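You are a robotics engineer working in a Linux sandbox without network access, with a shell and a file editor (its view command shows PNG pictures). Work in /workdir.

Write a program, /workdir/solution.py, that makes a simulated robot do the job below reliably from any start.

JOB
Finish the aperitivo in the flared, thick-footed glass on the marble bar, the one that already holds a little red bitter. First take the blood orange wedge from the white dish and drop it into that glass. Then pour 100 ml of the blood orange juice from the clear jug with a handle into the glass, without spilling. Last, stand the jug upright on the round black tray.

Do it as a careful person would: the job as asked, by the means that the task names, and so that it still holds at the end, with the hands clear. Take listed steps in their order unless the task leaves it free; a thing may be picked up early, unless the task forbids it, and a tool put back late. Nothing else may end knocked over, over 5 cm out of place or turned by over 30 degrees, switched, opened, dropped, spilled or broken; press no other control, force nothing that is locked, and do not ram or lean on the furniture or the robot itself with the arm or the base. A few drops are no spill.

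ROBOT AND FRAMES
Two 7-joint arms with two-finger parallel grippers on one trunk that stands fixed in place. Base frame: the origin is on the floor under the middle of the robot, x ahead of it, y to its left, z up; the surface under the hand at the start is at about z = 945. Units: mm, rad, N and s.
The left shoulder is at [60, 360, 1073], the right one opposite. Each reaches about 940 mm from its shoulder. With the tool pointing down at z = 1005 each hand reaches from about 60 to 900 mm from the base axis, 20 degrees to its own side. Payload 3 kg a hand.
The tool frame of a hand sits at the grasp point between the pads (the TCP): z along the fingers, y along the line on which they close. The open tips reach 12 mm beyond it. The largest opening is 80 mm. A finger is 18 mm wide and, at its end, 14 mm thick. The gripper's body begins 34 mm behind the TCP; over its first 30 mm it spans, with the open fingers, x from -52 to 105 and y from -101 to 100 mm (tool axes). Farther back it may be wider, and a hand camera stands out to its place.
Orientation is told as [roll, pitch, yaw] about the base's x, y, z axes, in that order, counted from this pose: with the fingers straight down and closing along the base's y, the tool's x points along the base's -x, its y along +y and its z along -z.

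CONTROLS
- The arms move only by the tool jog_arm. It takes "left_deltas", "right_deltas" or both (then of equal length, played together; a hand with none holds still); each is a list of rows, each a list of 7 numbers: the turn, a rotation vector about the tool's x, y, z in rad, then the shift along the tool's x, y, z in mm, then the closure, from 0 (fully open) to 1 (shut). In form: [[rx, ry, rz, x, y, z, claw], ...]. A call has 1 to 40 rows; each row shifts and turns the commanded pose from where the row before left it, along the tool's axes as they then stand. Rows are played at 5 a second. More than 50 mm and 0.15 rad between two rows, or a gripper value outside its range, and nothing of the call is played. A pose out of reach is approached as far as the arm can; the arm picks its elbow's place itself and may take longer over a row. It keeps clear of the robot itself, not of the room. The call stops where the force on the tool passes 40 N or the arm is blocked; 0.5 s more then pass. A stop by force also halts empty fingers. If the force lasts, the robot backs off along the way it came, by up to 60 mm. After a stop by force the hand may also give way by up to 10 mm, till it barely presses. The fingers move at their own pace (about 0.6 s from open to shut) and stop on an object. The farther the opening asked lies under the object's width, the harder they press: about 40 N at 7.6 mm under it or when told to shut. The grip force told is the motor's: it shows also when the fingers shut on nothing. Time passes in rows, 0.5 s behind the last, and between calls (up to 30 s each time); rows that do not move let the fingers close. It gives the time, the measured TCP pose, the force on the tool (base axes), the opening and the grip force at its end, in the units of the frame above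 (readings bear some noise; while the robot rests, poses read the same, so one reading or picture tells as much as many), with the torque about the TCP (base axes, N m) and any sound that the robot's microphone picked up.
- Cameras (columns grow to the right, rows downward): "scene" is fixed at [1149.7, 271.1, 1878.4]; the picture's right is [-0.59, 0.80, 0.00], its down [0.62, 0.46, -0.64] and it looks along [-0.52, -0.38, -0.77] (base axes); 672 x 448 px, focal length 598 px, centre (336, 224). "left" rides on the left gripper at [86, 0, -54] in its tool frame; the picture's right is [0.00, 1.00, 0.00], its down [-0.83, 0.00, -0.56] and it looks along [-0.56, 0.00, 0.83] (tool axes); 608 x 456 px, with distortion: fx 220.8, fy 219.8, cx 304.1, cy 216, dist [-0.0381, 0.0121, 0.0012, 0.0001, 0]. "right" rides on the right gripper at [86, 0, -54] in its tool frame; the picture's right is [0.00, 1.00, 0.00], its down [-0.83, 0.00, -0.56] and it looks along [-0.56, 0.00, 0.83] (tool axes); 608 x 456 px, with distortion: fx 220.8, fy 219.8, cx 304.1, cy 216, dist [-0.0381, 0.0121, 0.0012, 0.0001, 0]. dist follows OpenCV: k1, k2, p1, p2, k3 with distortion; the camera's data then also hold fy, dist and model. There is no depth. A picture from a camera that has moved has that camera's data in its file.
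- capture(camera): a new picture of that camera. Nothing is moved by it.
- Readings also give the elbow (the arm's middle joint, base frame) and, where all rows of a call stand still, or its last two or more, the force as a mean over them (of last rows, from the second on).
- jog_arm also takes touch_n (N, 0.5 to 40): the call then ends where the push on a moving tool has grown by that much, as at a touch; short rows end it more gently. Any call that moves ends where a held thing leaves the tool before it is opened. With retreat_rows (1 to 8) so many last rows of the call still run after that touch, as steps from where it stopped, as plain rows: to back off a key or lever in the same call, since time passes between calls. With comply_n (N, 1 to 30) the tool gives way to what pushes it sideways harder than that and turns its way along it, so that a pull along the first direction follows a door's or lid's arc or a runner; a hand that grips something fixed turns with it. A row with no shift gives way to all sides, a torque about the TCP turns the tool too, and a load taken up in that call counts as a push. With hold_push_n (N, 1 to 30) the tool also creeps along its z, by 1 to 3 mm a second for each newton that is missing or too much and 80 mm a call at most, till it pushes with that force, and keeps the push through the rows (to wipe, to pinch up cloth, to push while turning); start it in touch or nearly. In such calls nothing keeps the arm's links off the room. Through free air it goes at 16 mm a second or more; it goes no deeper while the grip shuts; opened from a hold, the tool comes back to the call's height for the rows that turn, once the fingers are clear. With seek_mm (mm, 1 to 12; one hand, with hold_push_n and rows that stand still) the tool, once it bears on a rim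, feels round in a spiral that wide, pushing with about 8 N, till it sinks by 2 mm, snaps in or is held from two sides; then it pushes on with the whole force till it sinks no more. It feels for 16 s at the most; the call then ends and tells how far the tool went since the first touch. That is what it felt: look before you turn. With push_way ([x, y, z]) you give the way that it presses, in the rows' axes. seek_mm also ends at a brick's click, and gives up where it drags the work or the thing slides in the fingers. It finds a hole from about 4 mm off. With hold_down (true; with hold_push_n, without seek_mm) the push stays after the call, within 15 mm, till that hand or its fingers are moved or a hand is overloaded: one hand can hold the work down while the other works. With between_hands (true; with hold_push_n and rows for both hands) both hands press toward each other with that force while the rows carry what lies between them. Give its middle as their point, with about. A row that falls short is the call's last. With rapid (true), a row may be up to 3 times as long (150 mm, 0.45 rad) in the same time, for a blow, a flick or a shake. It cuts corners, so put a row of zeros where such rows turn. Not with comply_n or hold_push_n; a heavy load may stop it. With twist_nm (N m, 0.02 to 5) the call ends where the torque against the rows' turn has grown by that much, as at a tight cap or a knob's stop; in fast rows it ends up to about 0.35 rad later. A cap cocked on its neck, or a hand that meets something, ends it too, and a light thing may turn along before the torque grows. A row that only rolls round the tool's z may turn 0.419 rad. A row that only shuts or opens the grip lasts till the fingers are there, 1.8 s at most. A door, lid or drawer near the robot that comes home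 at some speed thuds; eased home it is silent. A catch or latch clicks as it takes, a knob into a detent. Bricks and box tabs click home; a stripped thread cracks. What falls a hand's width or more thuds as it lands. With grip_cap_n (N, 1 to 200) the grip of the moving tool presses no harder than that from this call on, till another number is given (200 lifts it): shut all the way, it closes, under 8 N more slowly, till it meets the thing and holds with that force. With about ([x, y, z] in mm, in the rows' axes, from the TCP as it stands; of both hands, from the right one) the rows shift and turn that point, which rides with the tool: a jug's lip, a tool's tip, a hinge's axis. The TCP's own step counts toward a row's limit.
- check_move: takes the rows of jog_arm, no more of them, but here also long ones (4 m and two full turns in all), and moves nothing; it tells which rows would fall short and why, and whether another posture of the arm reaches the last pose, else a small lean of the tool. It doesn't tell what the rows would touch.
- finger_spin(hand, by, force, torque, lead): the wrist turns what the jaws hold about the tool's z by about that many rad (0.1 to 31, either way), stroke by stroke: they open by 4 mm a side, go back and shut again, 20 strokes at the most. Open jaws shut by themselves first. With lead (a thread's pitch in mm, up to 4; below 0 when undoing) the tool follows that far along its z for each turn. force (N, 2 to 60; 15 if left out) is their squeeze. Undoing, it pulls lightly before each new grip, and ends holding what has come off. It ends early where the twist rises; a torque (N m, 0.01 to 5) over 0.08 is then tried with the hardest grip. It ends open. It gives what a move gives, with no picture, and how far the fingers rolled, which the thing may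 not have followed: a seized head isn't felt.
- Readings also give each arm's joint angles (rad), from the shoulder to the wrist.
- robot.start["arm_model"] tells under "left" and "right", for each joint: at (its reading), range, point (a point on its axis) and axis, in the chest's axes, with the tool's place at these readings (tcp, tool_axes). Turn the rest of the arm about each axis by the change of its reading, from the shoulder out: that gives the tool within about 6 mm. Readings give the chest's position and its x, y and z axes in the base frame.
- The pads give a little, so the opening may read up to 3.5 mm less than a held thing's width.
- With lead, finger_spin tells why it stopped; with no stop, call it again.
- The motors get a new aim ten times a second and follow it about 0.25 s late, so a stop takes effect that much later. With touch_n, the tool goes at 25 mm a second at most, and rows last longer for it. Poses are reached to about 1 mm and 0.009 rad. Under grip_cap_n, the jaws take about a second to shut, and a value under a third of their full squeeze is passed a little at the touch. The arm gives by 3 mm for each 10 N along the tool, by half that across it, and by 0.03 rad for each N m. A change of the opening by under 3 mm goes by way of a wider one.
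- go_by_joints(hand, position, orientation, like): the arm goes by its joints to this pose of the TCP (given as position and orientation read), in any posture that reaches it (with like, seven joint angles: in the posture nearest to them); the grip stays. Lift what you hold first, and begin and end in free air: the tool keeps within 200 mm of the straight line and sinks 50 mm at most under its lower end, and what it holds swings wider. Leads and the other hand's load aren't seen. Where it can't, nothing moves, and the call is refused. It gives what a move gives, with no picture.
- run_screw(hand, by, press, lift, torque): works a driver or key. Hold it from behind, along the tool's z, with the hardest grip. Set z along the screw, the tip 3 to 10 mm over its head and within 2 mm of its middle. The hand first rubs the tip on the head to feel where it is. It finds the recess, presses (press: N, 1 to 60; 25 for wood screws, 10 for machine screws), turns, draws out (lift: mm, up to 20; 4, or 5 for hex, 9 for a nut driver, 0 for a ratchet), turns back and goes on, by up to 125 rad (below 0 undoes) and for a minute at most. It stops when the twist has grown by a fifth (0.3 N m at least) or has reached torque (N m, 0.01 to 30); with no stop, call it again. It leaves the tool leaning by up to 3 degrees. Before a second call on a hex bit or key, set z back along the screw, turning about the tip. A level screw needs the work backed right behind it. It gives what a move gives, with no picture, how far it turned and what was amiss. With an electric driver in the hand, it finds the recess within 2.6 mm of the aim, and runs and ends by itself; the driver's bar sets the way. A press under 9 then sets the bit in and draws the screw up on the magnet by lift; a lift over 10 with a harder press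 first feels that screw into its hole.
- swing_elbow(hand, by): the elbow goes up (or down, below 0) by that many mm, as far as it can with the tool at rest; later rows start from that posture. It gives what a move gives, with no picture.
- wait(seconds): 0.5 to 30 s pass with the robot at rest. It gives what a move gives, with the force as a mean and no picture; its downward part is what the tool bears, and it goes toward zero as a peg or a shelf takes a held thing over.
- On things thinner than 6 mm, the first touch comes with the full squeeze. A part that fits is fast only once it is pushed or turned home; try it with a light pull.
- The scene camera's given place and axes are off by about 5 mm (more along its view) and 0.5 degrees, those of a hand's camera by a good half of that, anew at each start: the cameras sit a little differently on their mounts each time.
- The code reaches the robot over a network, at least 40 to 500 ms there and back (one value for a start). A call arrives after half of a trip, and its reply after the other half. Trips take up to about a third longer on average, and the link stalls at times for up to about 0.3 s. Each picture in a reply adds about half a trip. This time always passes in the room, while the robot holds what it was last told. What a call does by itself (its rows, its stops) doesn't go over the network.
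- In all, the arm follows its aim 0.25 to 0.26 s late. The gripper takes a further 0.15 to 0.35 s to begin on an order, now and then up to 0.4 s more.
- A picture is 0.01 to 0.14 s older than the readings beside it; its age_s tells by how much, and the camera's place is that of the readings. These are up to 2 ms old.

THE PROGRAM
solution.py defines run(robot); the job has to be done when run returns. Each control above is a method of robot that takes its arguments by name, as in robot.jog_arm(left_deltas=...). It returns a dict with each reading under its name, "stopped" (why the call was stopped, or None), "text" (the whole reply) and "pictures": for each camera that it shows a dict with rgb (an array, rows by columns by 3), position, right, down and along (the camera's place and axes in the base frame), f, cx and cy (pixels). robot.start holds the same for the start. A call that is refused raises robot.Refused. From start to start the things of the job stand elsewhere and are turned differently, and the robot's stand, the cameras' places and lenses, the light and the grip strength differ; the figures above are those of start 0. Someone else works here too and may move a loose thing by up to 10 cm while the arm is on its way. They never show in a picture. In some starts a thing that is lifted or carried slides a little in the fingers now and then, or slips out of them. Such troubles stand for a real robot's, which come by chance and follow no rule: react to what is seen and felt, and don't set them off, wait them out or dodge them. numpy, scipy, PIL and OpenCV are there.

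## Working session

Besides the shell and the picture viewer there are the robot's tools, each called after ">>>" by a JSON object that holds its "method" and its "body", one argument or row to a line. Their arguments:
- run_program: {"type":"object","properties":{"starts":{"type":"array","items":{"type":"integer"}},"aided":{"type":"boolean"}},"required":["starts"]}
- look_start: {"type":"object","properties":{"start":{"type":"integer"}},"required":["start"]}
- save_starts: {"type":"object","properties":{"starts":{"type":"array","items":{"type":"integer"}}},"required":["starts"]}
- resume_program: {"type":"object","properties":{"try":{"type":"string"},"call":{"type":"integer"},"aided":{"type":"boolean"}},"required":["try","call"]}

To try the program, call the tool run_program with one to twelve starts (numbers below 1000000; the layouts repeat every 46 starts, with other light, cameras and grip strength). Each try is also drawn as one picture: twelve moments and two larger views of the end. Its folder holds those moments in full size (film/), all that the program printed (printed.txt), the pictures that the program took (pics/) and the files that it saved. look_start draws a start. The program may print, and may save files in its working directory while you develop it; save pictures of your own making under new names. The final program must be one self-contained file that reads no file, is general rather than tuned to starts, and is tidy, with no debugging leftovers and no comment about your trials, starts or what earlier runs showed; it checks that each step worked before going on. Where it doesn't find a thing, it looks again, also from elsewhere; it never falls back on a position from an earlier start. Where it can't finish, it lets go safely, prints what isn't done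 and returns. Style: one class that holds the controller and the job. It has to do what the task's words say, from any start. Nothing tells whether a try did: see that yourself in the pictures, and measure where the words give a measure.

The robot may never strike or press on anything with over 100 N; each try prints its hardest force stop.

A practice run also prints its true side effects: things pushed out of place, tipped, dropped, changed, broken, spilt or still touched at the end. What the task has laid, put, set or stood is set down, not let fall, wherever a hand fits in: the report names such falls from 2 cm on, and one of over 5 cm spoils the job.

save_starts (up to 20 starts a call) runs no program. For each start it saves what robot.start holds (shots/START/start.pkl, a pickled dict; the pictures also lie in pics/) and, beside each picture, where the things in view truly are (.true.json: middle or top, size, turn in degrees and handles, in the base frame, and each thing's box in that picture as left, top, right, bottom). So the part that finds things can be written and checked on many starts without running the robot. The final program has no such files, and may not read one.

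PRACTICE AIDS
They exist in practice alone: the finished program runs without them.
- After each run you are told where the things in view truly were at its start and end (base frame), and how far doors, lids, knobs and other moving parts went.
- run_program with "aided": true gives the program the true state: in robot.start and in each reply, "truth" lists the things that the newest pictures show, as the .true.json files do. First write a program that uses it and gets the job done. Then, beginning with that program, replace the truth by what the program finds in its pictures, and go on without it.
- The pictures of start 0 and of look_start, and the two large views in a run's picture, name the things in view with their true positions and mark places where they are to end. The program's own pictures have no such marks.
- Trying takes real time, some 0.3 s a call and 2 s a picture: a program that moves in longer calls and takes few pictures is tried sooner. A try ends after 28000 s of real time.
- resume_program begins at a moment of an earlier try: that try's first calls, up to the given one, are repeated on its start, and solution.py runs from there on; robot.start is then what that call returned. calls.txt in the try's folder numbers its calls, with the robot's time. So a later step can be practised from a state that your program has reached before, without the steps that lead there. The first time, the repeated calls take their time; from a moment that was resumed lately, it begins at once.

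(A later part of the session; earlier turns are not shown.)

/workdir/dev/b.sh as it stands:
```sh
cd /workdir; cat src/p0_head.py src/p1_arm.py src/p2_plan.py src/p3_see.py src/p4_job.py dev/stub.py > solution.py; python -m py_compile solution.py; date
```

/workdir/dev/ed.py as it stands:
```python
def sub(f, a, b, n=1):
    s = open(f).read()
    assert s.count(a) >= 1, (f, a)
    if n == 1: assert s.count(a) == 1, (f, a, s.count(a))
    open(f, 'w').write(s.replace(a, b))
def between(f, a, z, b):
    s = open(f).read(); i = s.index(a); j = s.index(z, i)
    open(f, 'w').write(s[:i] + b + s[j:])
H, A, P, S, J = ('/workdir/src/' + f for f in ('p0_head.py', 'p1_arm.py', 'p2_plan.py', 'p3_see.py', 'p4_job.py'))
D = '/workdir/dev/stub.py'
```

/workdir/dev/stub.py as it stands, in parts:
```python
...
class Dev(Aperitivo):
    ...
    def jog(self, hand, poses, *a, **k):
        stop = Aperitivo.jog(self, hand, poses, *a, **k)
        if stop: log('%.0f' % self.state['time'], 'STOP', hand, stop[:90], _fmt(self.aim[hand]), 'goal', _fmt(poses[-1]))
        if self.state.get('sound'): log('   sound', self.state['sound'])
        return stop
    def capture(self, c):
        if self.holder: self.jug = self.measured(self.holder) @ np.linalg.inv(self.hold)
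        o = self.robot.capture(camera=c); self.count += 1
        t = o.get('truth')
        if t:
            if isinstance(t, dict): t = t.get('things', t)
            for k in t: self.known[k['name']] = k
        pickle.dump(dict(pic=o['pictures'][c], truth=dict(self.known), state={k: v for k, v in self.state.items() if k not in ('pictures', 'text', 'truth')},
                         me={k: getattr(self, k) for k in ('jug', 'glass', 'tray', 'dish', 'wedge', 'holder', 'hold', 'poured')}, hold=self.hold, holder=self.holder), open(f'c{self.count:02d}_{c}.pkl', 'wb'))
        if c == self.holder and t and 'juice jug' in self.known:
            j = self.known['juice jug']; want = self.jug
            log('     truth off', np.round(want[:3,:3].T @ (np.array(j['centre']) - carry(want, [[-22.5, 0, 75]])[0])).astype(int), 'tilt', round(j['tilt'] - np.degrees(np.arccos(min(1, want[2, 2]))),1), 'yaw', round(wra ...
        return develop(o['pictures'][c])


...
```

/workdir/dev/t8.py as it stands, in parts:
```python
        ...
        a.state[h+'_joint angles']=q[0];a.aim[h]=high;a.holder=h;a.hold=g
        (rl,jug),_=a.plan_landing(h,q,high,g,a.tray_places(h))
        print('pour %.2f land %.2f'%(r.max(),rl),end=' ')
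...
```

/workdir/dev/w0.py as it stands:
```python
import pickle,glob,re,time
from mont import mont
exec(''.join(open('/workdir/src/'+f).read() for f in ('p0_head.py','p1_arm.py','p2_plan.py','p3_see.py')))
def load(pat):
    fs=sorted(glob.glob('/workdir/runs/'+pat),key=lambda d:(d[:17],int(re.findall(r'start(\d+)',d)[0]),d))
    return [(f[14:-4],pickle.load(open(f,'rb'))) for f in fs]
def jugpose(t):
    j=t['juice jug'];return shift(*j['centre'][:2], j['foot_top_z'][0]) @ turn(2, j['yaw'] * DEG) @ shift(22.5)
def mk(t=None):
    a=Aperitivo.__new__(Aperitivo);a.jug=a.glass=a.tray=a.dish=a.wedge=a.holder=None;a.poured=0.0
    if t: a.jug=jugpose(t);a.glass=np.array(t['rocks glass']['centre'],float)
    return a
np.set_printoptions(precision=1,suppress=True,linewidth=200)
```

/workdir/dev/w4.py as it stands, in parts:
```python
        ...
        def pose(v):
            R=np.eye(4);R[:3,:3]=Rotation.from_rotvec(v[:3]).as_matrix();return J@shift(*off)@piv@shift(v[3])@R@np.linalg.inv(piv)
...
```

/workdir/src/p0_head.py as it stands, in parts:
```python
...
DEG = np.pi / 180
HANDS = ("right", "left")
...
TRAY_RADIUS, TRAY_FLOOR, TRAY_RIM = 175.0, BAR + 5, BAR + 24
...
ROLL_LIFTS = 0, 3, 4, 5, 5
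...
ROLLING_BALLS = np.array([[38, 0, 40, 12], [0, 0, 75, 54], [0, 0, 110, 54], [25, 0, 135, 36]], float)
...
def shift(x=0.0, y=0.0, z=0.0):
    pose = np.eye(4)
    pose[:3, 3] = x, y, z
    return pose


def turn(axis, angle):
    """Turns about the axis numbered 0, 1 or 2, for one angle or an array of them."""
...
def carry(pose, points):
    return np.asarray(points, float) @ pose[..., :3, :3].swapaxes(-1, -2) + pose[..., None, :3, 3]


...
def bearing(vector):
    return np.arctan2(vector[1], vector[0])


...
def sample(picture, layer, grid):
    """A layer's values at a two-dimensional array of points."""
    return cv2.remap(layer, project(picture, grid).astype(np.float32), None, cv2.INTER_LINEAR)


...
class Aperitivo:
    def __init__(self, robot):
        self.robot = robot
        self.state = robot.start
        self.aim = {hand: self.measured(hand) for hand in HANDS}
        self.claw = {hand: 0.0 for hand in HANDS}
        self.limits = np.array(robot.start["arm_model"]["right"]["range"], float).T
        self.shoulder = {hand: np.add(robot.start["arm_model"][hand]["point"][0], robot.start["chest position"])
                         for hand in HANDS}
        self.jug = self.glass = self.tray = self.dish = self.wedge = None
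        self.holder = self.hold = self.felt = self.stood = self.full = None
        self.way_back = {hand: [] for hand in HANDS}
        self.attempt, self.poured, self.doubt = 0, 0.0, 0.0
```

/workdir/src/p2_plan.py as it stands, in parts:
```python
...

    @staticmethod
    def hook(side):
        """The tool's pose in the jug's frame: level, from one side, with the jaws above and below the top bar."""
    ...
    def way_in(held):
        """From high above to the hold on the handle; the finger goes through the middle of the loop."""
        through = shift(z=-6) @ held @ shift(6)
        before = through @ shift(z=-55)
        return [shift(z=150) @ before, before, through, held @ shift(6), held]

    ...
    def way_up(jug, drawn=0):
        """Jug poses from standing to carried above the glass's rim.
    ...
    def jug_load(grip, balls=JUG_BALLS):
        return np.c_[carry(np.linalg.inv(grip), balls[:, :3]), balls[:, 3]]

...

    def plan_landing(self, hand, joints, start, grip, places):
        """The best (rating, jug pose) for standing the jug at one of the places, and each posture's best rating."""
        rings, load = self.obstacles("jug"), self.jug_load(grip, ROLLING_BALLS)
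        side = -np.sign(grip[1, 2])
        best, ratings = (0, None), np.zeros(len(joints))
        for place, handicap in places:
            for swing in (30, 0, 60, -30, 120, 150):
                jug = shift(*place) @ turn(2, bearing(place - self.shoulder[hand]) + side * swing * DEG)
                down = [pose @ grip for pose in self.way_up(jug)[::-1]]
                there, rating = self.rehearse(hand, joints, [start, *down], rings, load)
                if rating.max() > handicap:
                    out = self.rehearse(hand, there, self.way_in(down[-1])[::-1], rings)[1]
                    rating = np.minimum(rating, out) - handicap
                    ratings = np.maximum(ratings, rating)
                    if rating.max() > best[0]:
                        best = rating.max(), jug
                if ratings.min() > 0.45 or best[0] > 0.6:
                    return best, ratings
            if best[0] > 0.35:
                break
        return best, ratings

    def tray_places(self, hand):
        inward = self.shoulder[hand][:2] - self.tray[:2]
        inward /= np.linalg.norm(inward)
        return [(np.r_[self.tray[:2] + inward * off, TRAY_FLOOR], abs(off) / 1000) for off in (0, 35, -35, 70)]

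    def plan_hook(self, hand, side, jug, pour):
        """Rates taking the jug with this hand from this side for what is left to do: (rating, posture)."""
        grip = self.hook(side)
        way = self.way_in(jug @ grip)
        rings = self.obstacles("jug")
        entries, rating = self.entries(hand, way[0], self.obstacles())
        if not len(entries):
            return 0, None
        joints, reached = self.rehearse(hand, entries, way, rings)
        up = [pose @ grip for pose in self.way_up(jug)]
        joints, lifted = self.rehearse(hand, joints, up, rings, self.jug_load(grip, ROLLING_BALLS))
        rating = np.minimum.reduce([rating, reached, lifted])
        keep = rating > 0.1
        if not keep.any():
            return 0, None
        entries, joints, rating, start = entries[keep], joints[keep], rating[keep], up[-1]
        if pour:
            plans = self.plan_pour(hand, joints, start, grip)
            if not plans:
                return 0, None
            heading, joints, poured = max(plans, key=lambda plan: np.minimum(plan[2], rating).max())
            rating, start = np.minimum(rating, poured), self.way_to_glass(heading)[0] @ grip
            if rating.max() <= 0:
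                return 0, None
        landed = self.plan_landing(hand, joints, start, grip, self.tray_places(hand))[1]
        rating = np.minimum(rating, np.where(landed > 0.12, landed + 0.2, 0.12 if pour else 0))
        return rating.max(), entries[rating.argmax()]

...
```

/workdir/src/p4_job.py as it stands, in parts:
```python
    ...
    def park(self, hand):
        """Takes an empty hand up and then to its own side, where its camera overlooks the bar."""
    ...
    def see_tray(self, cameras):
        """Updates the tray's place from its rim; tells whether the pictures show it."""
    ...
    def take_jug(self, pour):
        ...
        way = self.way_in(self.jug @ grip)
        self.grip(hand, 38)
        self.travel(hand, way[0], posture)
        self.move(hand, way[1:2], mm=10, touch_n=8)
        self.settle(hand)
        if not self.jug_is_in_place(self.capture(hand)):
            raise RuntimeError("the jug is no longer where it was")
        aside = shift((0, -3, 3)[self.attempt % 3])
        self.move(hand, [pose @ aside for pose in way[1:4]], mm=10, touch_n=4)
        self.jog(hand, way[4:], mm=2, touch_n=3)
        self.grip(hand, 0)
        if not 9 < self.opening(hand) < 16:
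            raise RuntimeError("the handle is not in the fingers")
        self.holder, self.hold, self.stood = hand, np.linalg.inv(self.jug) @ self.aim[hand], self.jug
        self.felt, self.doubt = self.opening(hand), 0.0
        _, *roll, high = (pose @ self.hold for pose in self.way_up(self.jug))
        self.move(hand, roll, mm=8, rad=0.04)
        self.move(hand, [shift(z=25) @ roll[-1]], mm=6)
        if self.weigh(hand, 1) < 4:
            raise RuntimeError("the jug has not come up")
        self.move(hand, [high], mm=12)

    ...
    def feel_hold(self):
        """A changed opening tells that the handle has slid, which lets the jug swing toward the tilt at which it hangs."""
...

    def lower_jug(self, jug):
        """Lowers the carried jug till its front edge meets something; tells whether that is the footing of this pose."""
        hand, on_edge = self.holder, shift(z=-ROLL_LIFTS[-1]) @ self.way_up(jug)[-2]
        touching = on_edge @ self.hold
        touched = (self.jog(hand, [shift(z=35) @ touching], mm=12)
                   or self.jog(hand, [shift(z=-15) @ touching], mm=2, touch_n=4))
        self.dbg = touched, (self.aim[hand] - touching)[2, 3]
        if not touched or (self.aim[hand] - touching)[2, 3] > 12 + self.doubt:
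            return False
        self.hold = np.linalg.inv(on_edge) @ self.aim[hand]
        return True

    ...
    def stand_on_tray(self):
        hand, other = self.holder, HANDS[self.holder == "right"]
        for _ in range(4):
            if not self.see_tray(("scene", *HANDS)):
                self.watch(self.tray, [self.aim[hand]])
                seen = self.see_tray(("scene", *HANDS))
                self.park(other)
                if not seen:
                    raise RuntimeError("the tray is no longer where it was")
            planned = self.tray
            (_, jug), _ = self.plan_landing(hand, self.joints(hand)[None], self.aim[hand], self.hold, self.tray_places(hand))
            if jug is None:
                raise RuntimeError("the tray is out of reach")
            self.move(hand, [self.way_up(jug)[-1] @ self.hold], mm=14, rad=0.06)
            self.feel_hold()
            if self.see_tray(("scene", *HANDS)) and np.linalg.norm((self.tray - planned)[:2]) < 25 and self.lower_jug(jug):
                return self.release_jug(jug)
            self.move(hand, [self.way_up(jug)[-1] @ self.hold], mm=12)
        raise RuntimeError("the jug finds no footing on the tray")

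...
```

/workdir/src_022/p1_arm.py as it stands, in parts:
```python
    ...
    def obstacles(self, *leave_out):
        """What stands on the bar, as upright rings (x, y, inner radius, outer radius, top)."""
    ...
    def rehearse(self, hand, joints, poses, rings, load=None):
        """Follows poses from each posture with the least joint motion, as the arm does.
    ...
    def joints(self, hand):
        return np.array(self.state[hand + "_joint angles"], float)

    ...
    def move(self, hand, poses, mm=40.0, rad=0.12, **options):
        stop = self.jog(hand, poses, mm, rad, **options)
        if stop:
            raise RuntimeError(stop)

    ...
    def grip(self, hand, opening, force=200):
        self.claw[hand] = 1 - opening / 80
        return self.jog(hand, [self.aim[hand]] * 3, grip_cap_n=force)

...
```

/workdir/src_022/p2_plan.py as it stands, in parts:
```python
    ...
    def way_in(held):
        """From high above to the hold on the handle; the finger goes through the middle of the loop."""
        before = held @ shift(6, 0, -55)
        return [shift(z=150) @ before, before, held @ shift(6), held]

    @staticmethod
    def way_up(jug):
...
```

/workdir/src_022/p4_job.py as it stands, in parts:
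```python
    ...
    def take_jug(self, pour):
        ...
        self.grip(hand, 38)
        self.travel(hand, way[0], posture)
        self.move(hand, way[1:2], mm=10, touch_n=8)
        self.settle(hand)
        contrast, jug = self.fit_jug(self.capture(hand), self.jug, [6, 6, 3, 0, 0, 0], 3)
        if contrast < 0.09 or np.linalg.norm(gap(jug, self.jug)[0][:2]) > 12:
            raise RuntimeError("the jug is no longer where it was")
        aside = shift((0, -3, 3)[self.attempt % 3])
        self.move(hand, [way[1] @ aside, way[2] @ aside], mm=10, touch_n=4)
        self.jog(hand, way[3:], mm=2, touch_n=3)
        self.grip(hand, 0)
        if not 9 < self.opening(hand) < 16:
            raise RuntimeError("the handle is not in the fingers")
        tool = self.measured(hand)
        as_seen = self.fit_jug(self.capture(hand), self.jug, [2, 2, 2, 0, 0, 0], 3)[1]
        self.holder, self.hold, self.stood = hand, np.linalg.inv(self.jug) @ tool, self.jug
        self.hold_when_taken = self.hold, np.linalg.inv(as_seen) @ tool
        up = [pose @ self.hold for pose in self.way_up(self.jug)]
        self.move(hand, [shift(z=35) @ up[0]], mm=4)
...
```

```bash
cd /workdir/dev; cat > hv.py <<'EOF'
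from w0 import *
ims=[]
for pat in ('022_start46/c13*','022_start52/c13*','022_start82/c16*'):
    n,d=load(pat)[0];p=d['pic'];j=d['me']['jug']
    x,z=np.meshgrid(np.arange(-110,10,0.25),np.arange(170,0,-0.25));g=carry(j,np.dstack([x,0*x,z]))
    im=sample(p,p['rgb'],g);im=np.clip((im.astype(float)-60)*1.5,0,255).astype(np.uint8)
    px=lambda x,z:(int((x+110)*4),int((170-z)*4))
    for z0,c in((123,(0,255,0)),(129,(0,0,255))):
        cv2.rectangle(im,px(-73,z0-19),px(-55,z0-33),c,1)
    ims.append(im)
cv2.imwrite('/tmp/a.png',np.hstack(ims)[...,::-1])
EOF
python hv.py; tail -8 o0.txt
```

```text
37 j r 1 0.41 shift 0 pour 0.48 land 0.26 cam [-17. 154. 221.] 6.6s
38 j r 1 0.41 shift 0 pour 0.53 land 0.26 cam [-26. 153. 221.] 8.2s
39 j l 1 0.12  pour 0.16 land 0.00 cam [-343. -168.  382.] 59.8s
40 j r -1 0.36  pour 0.66 land 0.49 cam [-53. 146. 221.] 5.7s
41 j r 1 0.49 shift 0 pour 0.54 land 0.66 cam [-130.  359.  382.] 8.8s
42 j r 1 0.68  pour 0.72 land 0.55 cam [-17. 154. 221.] 7.6s
43 j r 1 0.42 shift 0 pour 0.56 land 0.27 cam [-17. 154. 221.] 6.9s
44 j r -1 0.55  pour 0.55 land 0.37 cam [-148.  352.  382.] 4.1s
```

View /tmp/a.png

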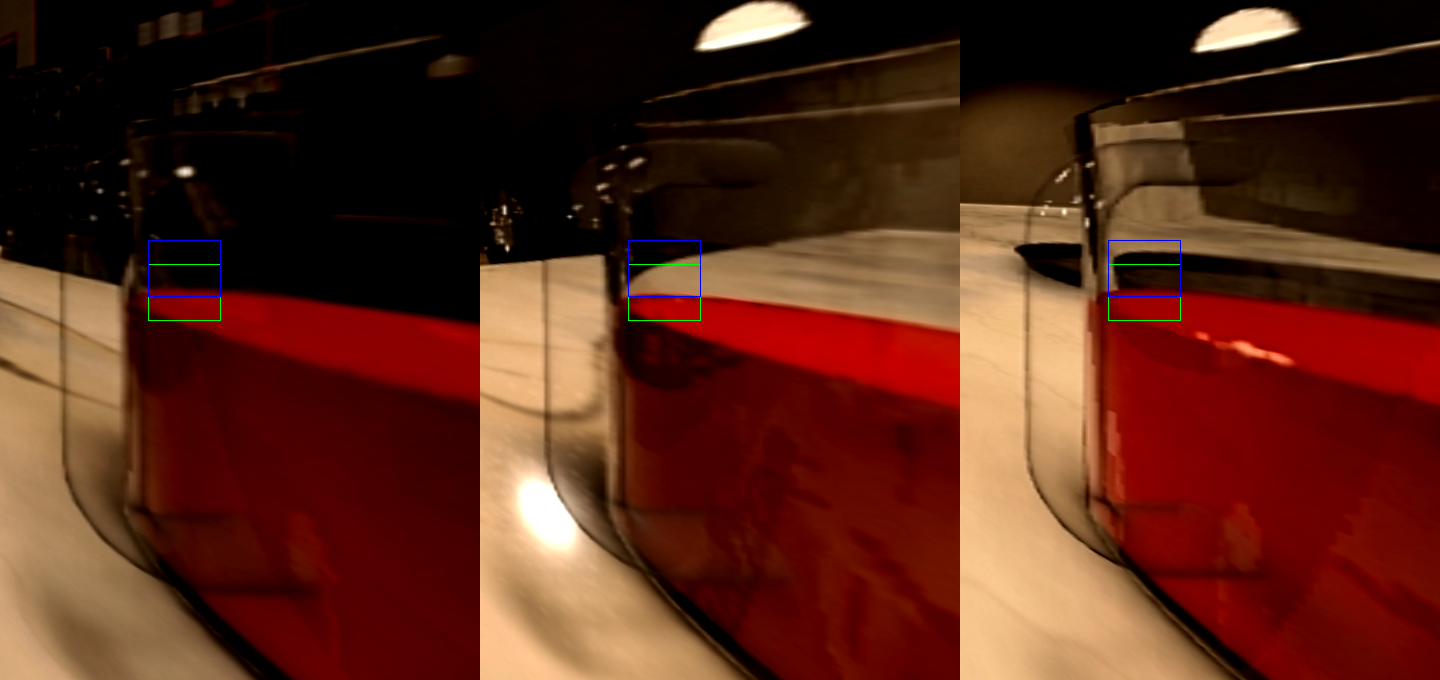

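```bash
cd /workdir/dev; python - <<'EOF'
from ed import *
between(P, '        through = shift(z=-6)', '    @staticmethod\n    def way_up', '''        before = held @ shift(6, 0, -55)
        return [shift(z=150) @ before, before, held @ shift(6), held]

''')
sub(J, '''        self.move(hand, [pose @ aside for pose in way[1:4]], mm=10, touch_n=4)
        self.jog(hand, way[4:], mm=2, touch_n=3)
''', '''        self.move(hand, [way[1] @ aside, way[2] @ aside], mm=10, touch_n=4)
        self.jog(hand, way[3:], mm=2, touch_n=3)
''')
between(P, '    def plan_landing', '    def plan_hook', '''    def plan_landing(self, hand, joints, start, grip):
        """The best (rating, way up from there) for standing the jug on the tray, and each posture's best rating."""
        rings, load = self.obstacles("jug"), self.jug_load(grip, ROLLING_BALLS)
        side = -np.sign(grip[1, 2])
        outward = bearing(self.tray - self.shoulder[hand])
        best, ratings = (0, None), np.zeros(len(joints))
        for off, drawn in ((0, 0), (-35, 0), (35, 0), (-70, 0), (-35, 90), (-70, 90)):
            handicap = (abs(off) + drawn / 3) / 1000
            for swing in (30, 0, 45, 15, 60, -30, 120, 150):
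                jug = shift(*self.tray[:2], TRAY_FLOOR) @ turn(2, outward) @ shift(off) @ turn(2, side * swing * DEG)
                way = self.way_up(jug, drawn)
                down = [pose @ grip for pose in way[::-1]]
                there, rating = self.rehearse(hand, joints, [start, *down], rings, load)
                if rating.max() > handicap:
                    out = self.rehearse(hand, there, self.way_in(down[-1])[::-1], rings)[1]
                    rating = np.minimum(rating, out) - handicap
                    ratings = np.maximum(ratings, rating)
                    if rating.max() > best[0]:
                        best = rating.max(), way
                if ratings.min() > 0.45 or best[0] > 0.6:
                    return best, ratings
            if best[0] > 0.35:
                break
        return best, ratings

''')
sub(P, 'start, grip, self.tray_places(hand))[1]', 'start, grip)[1]')
sub(H, 'self.felt = self.stood = self.full', 'self.felt = self.lift = self.full')
sub(J, '''        self.holder, self.hold, self.stood = hand, np.linalg.inv(self.jug) @ self.aim[hand], self.jug
''', '''        self.holder, self.hold, self.lift = hand, np.linalg.inv(self.jug) @ self.aim[hand], self.way_up(self.jug)
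''')
sub(J, 'for pose in self.way_up(self.jug))\n        self.move(hand, roll', 'for pose in self.lift)\n        self.move(hand, roll')
between(J, '    def lower_jug', '    @staticmethod\n    def outflow', '''    def lower_jug(self, way_up):
        """Lowers the carried jug till its front edge meets something; tells whether that is the footing of this way."""
        hand, on_edge = self.holder, shift(z=-ROLL_LIFTS[-1]) @ way_up[-2]
        touching = on_edge @ self.hold
        touched = (self.jog(hand, [shift(z=35) @ touching], mm=12)
                   or self.jog(hand, [shift(z=-15) @ touching], mm=2, touch_n=4))
        self.dbg = touched, (self.aim[hand] - touching)[2, 3]
        if not touched or (self.aim[hand] - touching)[2, 3] > 12 + self.doubt:
            return False
        self.hold = np.linalg.inv(on_edge) @ self.aim[hand]
        return True

    def release_jug(self, way_up):
        """Rolls the jug upright from its front edge, sets it down and draws the fingers out of the handle."""
        hand = self.holder
        standing, *roll, _ = (pose @ self.hold for pose in way_up)
        roll = [pose for pose in roll[::-1] if pose[2, 3] < self.aim[hand][2, 3] + 8]
        self.jog(hand, [*roll, shift(z=3) @ standing], mm=8, rad=0.04)
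        self.jog(hand, [shift(z=-8) @ standing], mm=2, touch_n=6)
        self.jog(hand, [shift(z=-1) @ self.aim[hand]])
        self.grip(hand, 38)
        self.jug, self.holder = way_up[0], None
        way = self.way_in(self.aim[hand])[::-1]
        self.move(hand, way[1:3], mm=10)
        self.move(hand, way[3:])
        self.park(hand)

    def put_jug_back(self):
        hand = self.holder
        *_, on_edge, high = (pose @ self.hold for pose in self.lift)
        if self.aim[hand][2, 3] > on_edge[2, 3] + 10:
            self.move(hand, [shift(z=(high - self.aim[hand])[2, 3]) @ self.aim[hand], high], mm=14, rad=0.06)
            self.lower_jug(self.lift)
        self.release_jug(self.lift)

''')
between(J, '            (_, jug), _ = self.plan_landing', '        raise RuntimeError("the jug finds no footing', '''            (_, way), _ = self.plan_landing(hand, self.joints(hand)[None], self.aim[hand], self.hold)
            if way is None:
                raise RuntimeError("the tray is out of reach")
            self.move(hand, [way[-1] @ self.hold], mm=14, rad=0.06)
            self.feel_hold()
            if self.see_tray(("scene", *HANDS)) and np.linalg.norm((self.tray - planned)[:2]) < 25 and self.lower_jug(way):
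                return self.release_jug(way)
            self.move(hand, [way[-1] @ self.hold], mm=12)
''')
EOF
sed -i 's/,a.tray_places(h))/)/' t8.py; export OMP_NUM_THREADS=1; (python t8.py '[2,36,39,33,4,13,17,45,10,11,18,24,30]' > o0.txt 2>&1 &) ; timeout 500 python t8.py '[0,1,3,5,6,7,8,9,12,14,15,16,19,20,21,22,23,25,26,27,28,29,31,32,34,35,37,38,40,41,42,43,44]' | cut -c1-150; cat o0.txt
```

```text
0 j r -1 0.54  pour 0.54 land 0.45 cam [-60. 143. 221.] 6.8s
1 j r -1 0.55  pour 0.55 land 0.45 cam [-60. 143. 221.] 3.2s
3 j r 1 0.54 shift 70 pour 0.60 land 0.45 cam [-53. 146. 221.] 3.8s
5 j l 1 0.42  pour 0.42 land 0.47 cam [ -94. -253.  322.] 4.6s
6 j r 1 0.47 shift 0 pour 0.55 land 0.48 cam [-60. 143. 221.] 6.6s
7 j r 1 0.58 shift 0 pour 0.71 land 0.45 cam [-85. 256. 322.] 2.9s
8 j r 1 0.50 shift 0 pour 0.55 land 0.45 cam [-60. 143. 221.] 5.8s
9 j l 1 0.40  pour 0.53 land 0.45 cam [ -81. -257.  322.] 1.5s
12 j r -1 0.48  pour 0.53 land 0.45 cam [-60. 143. 221.] 2.4s
14 j l 1 0.46 shift 0 pour 0.70 land 0.31 cam [ -19. -154.  221.] 9.9s
15 j r 1 0.46 shift 0 pour 0.51 land 0.45 cam [-60. 143. 221.] 5.1s
16 j r 1 0.54 shift 0 pour 0.60 land 0.45 cam [-53. 146. 221.] 3.7s
19 j l 1 0.58 shift 0 pour 0.65 land 0.45 cam [ -47. -148.  221.] 4.8s
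20 j r 1 0.41 shift 0 pour 0.52 land 0.45 cam [-26. 153. 221.] 3.2s
21 j l 1 0.49 shift 0 pour 0.65 land 0.34 cam [ -47. -148.  221.] 8.8s
22 j r 1 0.40  pour 0.67 land 0.45 cam [-53. 146. 221.] 3.3s
23 j l 1 0.46  pour 0.55 land 0.26 cam [ -54. -145.  221.] 5.4s
25 j r 1 0.42 shift 0 pour 0.67 land 0.45 cam [-73. 159. 303.] 2.2s
26 j r -1 0.46 shift 0 pour 0.55 land 0.45 cam [-60. 143. 221.] 7.0s
27 j r 1 0.58 shift 0 pour 0.80 land 0.45 cam [ -9. 155. 221.] 3.9s
28 j l -1 0.53  pour 0.64 land 0.33 cam [ -54. -145.  221.] 9.5s
29 j r 1 0.47 shift 0 pour 0.56 land 0.33 cam [-26. 153. 221.] 4.1s
31 j l 1 0.51  pour 0.51 land 0.31 cam [ -54. -145.  221.] 6.6s
32 j r 1 0.49 shift 0 pour 0.55 land 0.45 cam [-60. 143. 221.] 2.1s
34 j r 1 0.50 shift 0 pour 0.55 land 0.45 cam [-215.  163.  322.] 3.1s
35 j l -1 0.38  pour 0.71 land 0.41 cam [ -74. -260.  322.] 2.6s
37 j r 1 0.46 shift 0 pour 0.56 land 0.45 cam [-17. 154. 221.] 2.7s
38 j r 1 0.54 shift 0 pour 0.68 land 0.45 cam [-26. 153. 221.] 7.9s
40 j r -1 0.54  pour 0.58 land 0.45 cam [-53. 146. 221.] 1.9s
41 j r 1 0.58 shift 0 pour 0.67 land 0.45 cam [-130.  359.  382.] 2.7s
42 j r 1 0.60  pour 0.70 land 0.45 cam [-17. 154. 221.] 4.6s
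43 j r 1 0.39 shift 0 pour 0.57 land 0.48 cam [-17. 154. 221.] 4.8s
44 j r -1 0.55  pour 0.55 land 0.45 cam [-148.  352.  382.] 5.2s
2 j l 1 0.40 shift 0 pour 0.44 land 0.31 cam [-123. -361.  382.] 7.8s
36 j l 1 0.39 shift 0 pour 0.44 land 0.26 cam [-123. -361.  382.] 10.7s
39 j l 1 0.39 shift 0 pour 0.43 land 0.27 cam [-123. -361.  382.] 11.7s
33 j l 1 0.51  pour 0.55 land 0.31 cam [ -47. -148.  221.] 9.0s
4 j l -1 0.46 shift 0 pour 0.61 land 0.31 cam [ -81. -257.  322.] 10.8s
13 j l 1 0.41 shift 0 pour 0.72 land 0.26 cam [ -47. -148.  221.] 9.8s
17 j l 1 0.46 shift 0 pour 0.64 land 0.31 cam [ -47. -148.  221.] 9.9s
45 j l 1 0.46 shift 0 pour 0.63 land 0.31 cam [ -47. -148.  221.] 13.6s
10 j l 1 0.54  pour 0.60 land 0.34 cam [ -54. -145.  221.] 6.8s
11 j l -1 0.43 shift 0 pour 0.75 land 0.28 cam [ -47. -148.  221.] 8.2s
18 j l 1 0.46 shift 70 pour 0.78 land 0.31 cam [ -50. -147.  221.] 11.0s
24 j l -1 0.53  pour 0.53 land 0.39 cam [ -61. -142.  221.] 5.2s
30 j l 1 0.44  pour 0.44 land 0.29 cam [ -94. -253.  322.] 3.7s
```

```bash
cd /workdir; python - <<'EOF'
import sys; sys.path.insert(0,'dev')
from ed import *
sub(D, "if c == self.holder and t and 'juice jug' in self.known:", "if self.holder and t and any(k['name'] == 'juice jug' for k in t):")
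EOF
sh dev/b.sh
```

```text
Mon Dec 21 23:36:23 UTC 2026
```

>>> {"method": "run_program", "body": {
  "starts": [90,47,49,59,44,36],
  "aided": true
}}

```text
start 90: the program ran to its end; ended at 466 s after 114 calls; force stops 0; side effects: none; picture: runs/026_start90/film.png
truly, at the start (base frame, mm): blood orange wedge middle [626.0, 40.0, 966.0], turned -90.0 degrees; rocks glass middle [888.0, 21.0, 1014.0], turned -118.0 degrees; juice jug middle [672.0, -125.0, 1020.0], turned 17.0 degrees; round tray middle [594.0, -463.0, 957.0], turned 87.0 degrees
truly, at the end (base frame, mm): rocks glass middle [888.0, 21.0, 1014.0], turned -118.0 degrees; juice jug middle [581.0, -474.0, 1024.0], turned 14.0 degrees; round tray middle [594.0, -463.0, 957.0], turned 87.0 degrees
The jug has slid in the fingers.
3 ml are poured.
44 ml are poured.
81 ml are poured.
96 ml are poured.
The aperitivo is finished.

start 47: the program ran to its end; ended at 402 s after 131 calls; force stops 0; side effects: none; picture: runs/026_start47/film.png
truly, at the start (base frame, mm): blood orange wedge middle [627.0, 265.0, 966.0], turned -90.0 degrees; rocks glass middle [888.0, 21.0, 1014.0], turned -118.0 degrees; juice jug middle [473.0, 82.0, 1020.0], turned 58.0 degrees; round tray middle [563.0, -376.0, 957.0], turned 93.0 degrees; garnish dish middle [610.0, 265.0, 957.0], turned -90.0 degrees; jigger middle [530.0, 465.0, 986.0], turned -90.0 degrees
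truly, at the end (base frame, mm): rocks glass middle [888.0, 21.0, 1014.0], turned -118.0 degrees; juice jug middle [554.0, -389.0, 1024.0], turned 24.0 degrees; round tray middle [563.0, -376.0, 957.0], turned 93.0 degrees
Set back: the jug has not come up.
99 ml are poured.
The aperitivo is finished.

start 49: the program ran to its end; ended at 490 s after 125 calls; force stops 0; side effects: none; picture: runs/026_start49/film.png
truly, at the start (base frame, mm): blood orange wedge middle [627.0, 84.0, 966.0], turned -90.0 degrees; rocks glass middle [888.0, -29.0, 1014.0], turned -118.0 degrees; juice jug middle [780.0, -202.0, 1020.0], turned 88.0 degrees; round tray middle [542.0, -528.0, 957.0], turned -120.0 degrees; jigger middle [530.0, 284.0, 986.0], turned -90.0 degrees; garnish dish middle [610.0, 84.0, 957.0], turned -90.0 degrees
truly, at the end (base frame, mm): rocks glass middle [888.0, -29.0, 1014.0], turned -118.0 degrees; juice jug middle [537.0, -500.0, 1024.0], turned -48.0 degrees; round tray middle [542.0, -528.0, 957.0], turned -120.0 degrees
55 ml are poured.
80 ml are poured.
104 ml are poured.
The aperitivo is finished.

start 59: the program ran to its end; ended at 495 s after 125 calls; force stops 0; side effects: none; picture: runs/026_start59/film.png
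truly, at the start (base frame, mm): blood orange wedge middle [627.0, 79.0, 966.0], turned -90.0 degrees; rocks glass middle [888.0, 71.0, 1014.0], turned -118.0 degrees; juice jug middle [472.0, -104.0, 1020.0], turned -47.0 degrees; round tray middle [570.0, -481.0, 957.0], turned -90.0 degrees; jigger middle [530.0, 279.0, 986.0], turned -90.0 degrees; garnish dish middle [610.0, 79.0, 957.0], turned -90.0 degrees
truly, at the end (base frame, mm): rocks glass middle [888.0, 71.0, 1014.0], turned -118.0 degrees; juice jug middle [517.0, -419.0, 1024.0], turned -13.0 degrees; round tray middle [570.0, -481.0, 957.0], turned -90.0 degrees
54 ml are poured.
86 ml are poured.
102 ml are poured.
The aperitivo is finished.

start 44: the program ran to its end; ended at 366 s after 101 calls; force stops 0; side effects: none; picture: runs/026_start44/film.png
truly, at the start (base frame, mm): blood orange wedge middle [626.0, 40.0, 966.0], turned -90.0 degrees; rocks glass middle [888.0, 21.0, 1014.0], turned -118.0 degrees; juice jug middle [672.0, -125.0, 1020.0], turned 17.0 degrees; round tray middle [594.0, -463.0, 957.0], turned 87.0 degrees
truly, at the end (base frame, mm): rocks glass middle [888.0, 21.0, 1014.0], turned -118.0 degrees; juice jug middle [585.0, -479.0, 1024.0], turned 21.0 degrees; round tray middle [594.0, -463.0, 957.0], turned 87.0 degrees
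73 ml are poured.
100 ml are poured.
The aperitivo is finished.

start 36: the program ran to its end; ended at 650 s after 151 calls; force stops 0; side effects: none; picture: runs/026_start36/film.png
truly, at the start (base frame, mm): blood orange wedge middle [677.0, 400.0, 966.0], turned -90.0 degrees; rocks glass middle [938.0, 71.0, 1014.0], turned -118.0 degrees; juice jug middle [526.0, 137.0, 1020.0], turned 165.0 degrees; round tray middle [652.0, -363.0, 957.0], turned -79.0 degrees
truly, at the end (base frame, mm): blood orange wedge middle [932.0, 56.0, 1010.0], turned 121.0 degrees; rocks glass middle [938.0, 71.0, 1014.0], turned -118.0 degrees; juice jug middle [593.0, -297.0, 1024.0], turned -30.0 degrees; round tray middle [652.0, -363.0, 957.0], turned -79.0 degrees
The jug has slid in the fingers.
-1 ml are poured.
-1 ml are poured.
25 ml are poured.
69 ml are poured.
93 ml are poured.
100 ml are poured.
The aperitivo is finished.
```

```bash
cd /workdir; for s in 47 44 36 90; do echo == $s; sed -n '/jug_is_in_place/,$p' runs/026_start$s/log.txt | grep -v "find_\|locate_glass" | cut -c1-210; done
```

```text
== 47
97 #13 jug_is_in_place True | (0.14, [ 1 -1  2]) 
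Set back: the jug has not come up.
122 STOP right stopped in row 22 (right hand): the force on the tool changed by as much as was asked; the <[ 511.3  142.2 1107.7] -147.0> goal <[ 510.4  142.6 1096. ] -147.4>
122 #13 lower_jug True | (stopped in row 22 (right hand): the force on the tool changed by as mu, -3.29) 12.4
129 STOP right stopped in row 4 (right hand): the force on the tool changed by as much as was asked; the  <[ 456.9   51.2 1075.1] -141.5> goal <[ 455.5   52.9 1063.6] -141.6>
142 #13 release_jug None | None 
142 #13 let_go None | None 
168 #19 locate_jug <[484.5  98.  945. ] 58.0> | (0.96, 0.95) 
173 #20 locate_jug <[489.  104.5 945. ] 58.0> | (1.03, 1.15) 
177 #20 plan_jug (right, -1, [-0.9  0.6  1.4  1.9  1.   1.5 -0.4], None) | 0.58 
190 #21 jug_is_in_place True | (0.17, [2 0 1]) 
209 #21 take_jug None | (0.17, [2 0 1]) 12.5
209 #21 feel_hold None | None 12.5
219 #21 watch None | None 12.5
     truth off [ 0  1 -4] tilt 4.2 yaw -2
219 #22 feel_hold None | None 12.5
222 #22 feel_hold None | None 12.5
277 #22 weigh_jug 8.41 | None 12.5
     truth off [ 1  0 -4] tilt 4.1 yaw -2
     truth off [ 1  0 -4] tilt 4.1 yaw -2
278 #24 feel_hold None | None 12.5
336 #24 weigh_jug 7.42 | None 12.5
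99 ml are poured.
   dash amount=0.45 rows=8 top=62.91 run=0.99 sag=3.70
     truth off [ 5  1 -1] tilt 1.2 yaw -8
     truth off [ 5  1 -1] tilt 1.2 yaw -8
     truth off [ 5  1 -1] tilt 1.2 yaw -8
342 #27 see_tray True | (0.63, [ 571. -380.  969.], ((0.26, [ 586. -360.  969.]), (0.00, [ 448. -492.  969.]), (0.35, [ 571. -384.  969.]))) 12.6
351 #27 feel_hold None | None 12.6
     truth off [ 4  1 -2] tilt 0.9 yaw -7
     truth off [ 4  1 -2] tilt 0.9 yaw -7
     truth off [ 4  1 -2] tilt 0.9 yaw -7
351 #30 see_tray True | (1.41, [ 572. -375.  969.], ((0.75, [ 576. -372.  969.]), (0.19, [ 563. -375.  969.]), (0.36, [ 568. -379.  969.]))) 12.6
360 STOP right stopped in row 20 (right hand): the force on the tool changed by as much as was asked; the <[ 613.8 -356.3 1114.8] -176.6> goal <[ 614.7 -357.  1101. ] -176.5>
360 #30 lower_jug True | (stopped in row 20 (right hand): the force on the tool changed by as mu, -1.19) 12.6
367 STOP right stopped in row 3 (right hand): the force on the tool changed by as much as was asked; the  <[ 519.5 -406.5 1080.2] -171.9> goal <[ 519.6 -405.9 1069.8] -172.3>
379 #30 release_jug None | None 
The aperitivo is finished.
== 44
98 #13 jug_is_in_place True | (0.15, [ 2 -3 -1]) 
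117 #13 take_jug None | (0.15, [ 2 -3 -1]) 12.3
117 #13 feel_hold None | None 12.3
124 #13 watch None | None 12.3
     truth off [-1 -3 -2] tilt 2.0 yaw 0
124 #14 feel_hold None | None 12.3
127 #14 feel_hold None | None 12.3
182 #14 weigh_jug 8.48 | None 12.3
     truth off [ 0 -6 -2] tilt 2.2 yaw 1
     truth off [ 0 -6 -2] tilt 2.2 yaw 1
184 #16 feel_hold None | None 12.3
241 #16 weigh_jug 7.75 | None 12.3
73 ml are poured.
     truth off [ 1 -6 -1] tilt 0.1 yaw 1
   dash amount=0.45 rows=8 top=62.91 run=0.73 sag=1.94
243 #17 feel_hold None | None 12.3
300 #17 weigh_jug 7.48 | None 12.3
100 ml are poured.
   dash amount=0.27 rows=4 top=66.45 run=0.27 sag=-0.05
     truth off [ 1 -7  0] tilt 0.2 yaw 1
     truth off [ 1 -7  0] tilt 0.2 yaw 1
     truth off [ 1 -7  0] tilt 0.2 yaw 1
306 #20 see_tray True | (1.11, [ 599. -462.  969.], ((0.71, [ 605. -467.  969.]), (0.00, [ 480. -580.  969.]), (0.34, [ 591. -438.  969.]))) 12.3
316 #20 feel_hold None | None 12.3
     truth off [ 0 -8 -1] tilt 0.2 yaw 1
     truth off [ 0 -7 -1] tilt 0.2 yaw 1
     truth off [ 0 -7 -1] tilt 0.2 yaw 1
316 #23 see_tray True | (1.38, [ 598. -462.  969.], ((0.73, [ 599. -462.  969.]), (0.21, [ 601. -465.  969.]), (0.32, [ 591. -438.  969.]))) 12.3
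326 STOP right stopped in row 21 (right hand): the force on the tool changed by as much as was asked; the <[ 647.6 -444.8 1112.1] 174.8> goal <[ 645.6 -445.7 1101. ] 174.5>
326 #23 lower_jug True | (stopped in row 21 (right hand): the force on the tool changed by as mu, -3.89) 12.3
332 STOP right stopped in row 3 (right hand): the force on the tool changed by as much as was asked; the  <[ 548.1 -481.5 1080.9] 179.1> goal <[ 548.1 -479.6 1069.4] 179.6>
345 #23 release_jug None | None 
The aperitivo is finished.
== 36
149 #16 jug_is_in_place True | (0.15, [-3 -2  1]) 
167 #16 take_jug None | (0.15, [-3 -2  1]) 11.8
The jug has slid in the fingers.
167 #16 feel_hold None | None 11.8
176 #16 watch None | None 11.8
     truth off [3 0 2] tilt -4.0 yaw 6
     truth off [ 2 -1  1] tilt -4.0 yaw 6
176 #18 feel_hold None | None 11.8
179 #18 feel_hold None | None 11.8
233 #18 weigh_jug 8.43 | None 11.8
     truth off [ 3 -1  2] tilt -4.5 yaw 7
     truth off [ 3 -1  2] tilt -4.5 yaw 7
235 #20 feel_hold None | None 11.8
292 #20 weigh_jug 8.45 | None 11.8
-1 ml are poured.
     truth off [ 5 -1  2] tilt -5.5 yaw 7
   dash amount=0.45 rows=8 top=56.79 run=-0.01 sag=1.33
     truth off [ 5 -1  2] tilt -5.5 yaw 7
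294 #22 feel_hold None | None 11.8
351 #22 weigh_jug 8.44 | None 11.8
-1 ml are poured.
     truth off [ 1 -5  0] tilt -1.3 yaw 9
   dash amount=0.45 rows=8 top=62.85 run=0.00 sag=-4.76
     truth off [ 1 -5  0] tilt -1.3 yaw 9
353 #24 feel_hold None | None 11.8
410 #24 weigh_jug 8.18 | None 11.8
25 ml are poured.
     truth off [-1 -5 -1] tilt -0.2 yaw 9
   dash amount=0.45 rows=8 top=62.88 run=0.26 sag=-1.50
     truth off [-1 -5 -1] tilt -0.2 yaw 9
412 #26 feel_hold None | None 11.8
468 #26 weigh_jug 7.75 | None 11.8
69 ml are poured.
     truth off [-1 -4 -2] tilt 0.3 yaw 9
   dash amount=0.45 rows=8 top=64.48 run=0.43 sag=-0.11
     truth off [-1 -4 -2] tilt 0.3 yaw 9
470 #28 feel_hold None | None 11.8
526 #28 weigh_jug 7.50 | None 11.8
93 ml are poured.
     truth off [-1 -5 -1] tilt -0.3 yaw 9
   dash amount=0.21 rows=4 top=65.58 run=0.24 sag=0.30
     truth off [-1 -5 -1] tilt -0.3 yaw 9
528 #30 feel_hold None | None 11.8
584 #30 weigh_jug 7.43 | None 11.8
100 ml are poured.
   dash amount=0.07 rows=4 top=65.24 run=0.08 sag=0.08
     truth off [-1 -4 -1] tilt 0.5 yaw 8
     truth off [-1 -4 -1] tilt 0.5 yaw 8
     truth off [-1 -4 -1] tilt 0.5 yaw 8
590 #33 see_tray True | (1.68, [ 653. -364.  969.], ((0.35, [ 655. -362.  969.]), (0.93, [ 650. -365.  969.]), (0.26, [ 655. -366.  969.]))) 11.8
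600 #33 feel_hold None | None 11.8
     truth off [ 0 -5 -1] tilt 0.3 yaw 8
     truth off [-1 -5  0] tilt 0.3 yaw 8
     truth off [-1 -4 -1] tilt 0.3 yaw 8
600 #36 see_tray True | (1.97, [ 655. -361.  969.], ((0.69, [ 661. -356.  969.]), (0.80, [ 650. -364.  969.]), (0.37, [ 650. -370.  969.]))) 11.8
609 STOP left stopped in row 23 (left hand): the force on the tool changed by as much as was asked; the  <[ 577.1 -285.7 1111.3] 170.0> goal <[ 575.6 -286.1 1101. ] 169.9>
609 #36 lower_jug True | (stopped in row 23 (left hand): the force on the tool changed by as muc, -4.69) 11.8
615 STOP left stopped in row 4 (left hand): the force on the tool changed by as much as was asked; the c <[ 563.8 -277.8 1079.7] 163.7> goal <[ 565.3 -277.2 1068. ] 164.4>
628 #36 release_jug None | None 
The aperitivo is finished.
== 90
94 #13 jug_is_in_place True | (0.16, [-1 -1  2]) 
112 #13 take_jug None | (0.16, [-1 -1  2]) 13.1
The jug has slid in the fingers.
112 #13 feel_hold None | None 13.1
120 #13 watch None | None 13.1
     truth off [ 3 -2 -2] tilt 2.1 yaw -2
120 #14 feel_hold None | None 13.1
122 #14 feel_hold None | None 13.1
176 #14 weigh_jug 8.43 | None 13.1
     truth off [ 2 -2 -2] tilt 2.1 yaw -3
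     truth off [ 2 -2 -2] tilt 2.1 yaw -3
177 #16 feel_hold None | None 13.1
234 #16 weigh_jug 8.40 | None 13.1
3 ml are poured.
     truth off [ 5 -2 -1] tilt 0.1 yaw -3
   dash amount=0.45 rows=8 top=56.79 run=0.03 sag=2.02
     truth off [ 5 -2 -1] tilt 0.1 yaw -3
235 #18 feel_hold None | None 13.1
292 #18 weigh_jug 8.00 | None 13.0
44 ml are poured.
     truth off [ 5 -2 -1] tilt 0.3 yaw -3
   dash amount=0.45 rows=8 top=63.13 run=0.41 sag=-0.34
293 #19 feel_hold None | None 13.0
350 #19 weigh_jug 7.62 | None 12.9
81 ml are poured.
     truth off [ 5 -3  0] tilt 0.1 yaw -4
   dash amount=0.38 rows=6 top=65.27 run=0.38 sag=-0.05
351 #20 feel_hold None | None 12.9
407 #20 weigh_jug 7.47 | None 12.9
96 ml are poured.
   dash amount=0.19 rows=4 top=66.06 run=0.15 sag=-0.46
     truth off [ 5 -2 -1] tilt 0.1 yaw -7
     truth off [ 6 -1  0] tilt 0.1 yaw -7
     truth off [ 6 -1  0] tilt 0.1 yaw -7
413 #23 see_tray True | (1.24, [ 597. -469.  969.], ((0.93, [ 599. -474.  969.]), (0.00, [ 476. -584.  969.]), (0.33, [ 585. -438.  969.]))) 12.9
422 #23 feel_hold None | None 12.9
     truth off [ 6 -1 -1] tilt 0.0 yaw -7
     truth off [ 6 -1  0] tilt 0.0 yaw -7
     truth off [ 6 -1  0] tilt 0.0 yaw -7
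422 #26 see_tray True | (1.35, [ 597. -468.  969.], ((0.85, [ 600. -474.  969.]), (0.19, [ 594. -460.  969.]), (0.33, [ 585. -437.  969.]))) 12.9
431 STOP right stopped in row 20 (right hand): the force on the tool changed by as much as was asked; the <[ 645.  -452.5 1114.9] 174.8> goal <[ 643.8 -453.3 1101. ] 174.7>
431 #26 lower_jug True | (stopped in row 20 (right hand): the force on the tool changed by as mu, -1.09) 12.9
437 STOP right stopped in row 3 (right hand): the force on the tool changed by as much as was asked; the  <[ 543.3 -485.1 1079.6] 178.4> goal <[ 543.6 -486.5 1071.1] 178.6>
448 #26 release_jug None | None 
The aperitivo is finished.
```

```bash
cd /workdir; ls runs/026_start47 runs/026_start47/film; sed -n '30,62p' runs/026_start47/calls.txt | cut -c1-260
```

```text
runs/026_start47:
c01_scene.pkl
c02_right.pkl
c03_left.pkl
c04_right.pkl
c05_left.pkl
c06_left.pkl
c07_left.pkl
c08_left.pkl
c09_left.pkl
c10_left.pkl
c11_right.pkl
c12_right.pkl
c13_right.pkl
c14_scene.pkl
c15_right.pkl
c16_left.pkl
c17_right.pkl
c18_left.pkl
c19_right.pkl
c20_right.pkl
c21_right.pkl
c22_left.pkl
c23_left.pkl
c24_scene.pkl
c25_scene.pkl
c26_right.pkl
c27_left.pkl
c28_scene.pkl
c29_right.pkl
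c30_left.pkl
c31_scene.pkl
c32_right.pkl
c33_left.pkl
c34_right.pkl
c35_left.pkl
calls.txt
film
film.png
log.txt
pics
printed.txt
solution.py

runs/026_start47/film:
00_0s.png
01_26s.png
02_45s.png
03_73s.png
04_96s.png
05_123s.png
06_142s.png
07_183s.png
08_219s.png
09_310s.png
10_352s.png
11_402s.png
30 60.8 s jog_arm
31 62.5 s jog_arm
32 62.8 s capture
33 64.5 s jog_arm
34 65.6 s jog_arm
35 69.3 s go_by_joints
36 72.7 s go_by_joints
37 72.9 s capture
38 77.5 s go_by_joints
39 77.7 s capture
40 81.4 s go_by_joints
41 85.0 s jog_arm
42 88.8 s go_by_joints
43 95.7 s jog_arm
44 96.6 s jog_arm
45 96.8 s capture
46 100.6 s jog_arm
47 101.9 s jog_arm
48 103.8 s jog_arm
49 108.6 s jog_arm
50 110.3 s jog_arm
51 112.0 s wait
52 114.7 s jog_arm
53 117.4 s jog_arm
54 122.5 s jog_arm
55 127.5 s jog_arm
56 128.9 s jog_arm
57 129.8 s jog_arm
58 132.4 s jog_arm
59 134.5 s jog_arm
60 136.0 s jog_arm
61 139.8 s go_by_joints
62 141.5 s jog_arm
```

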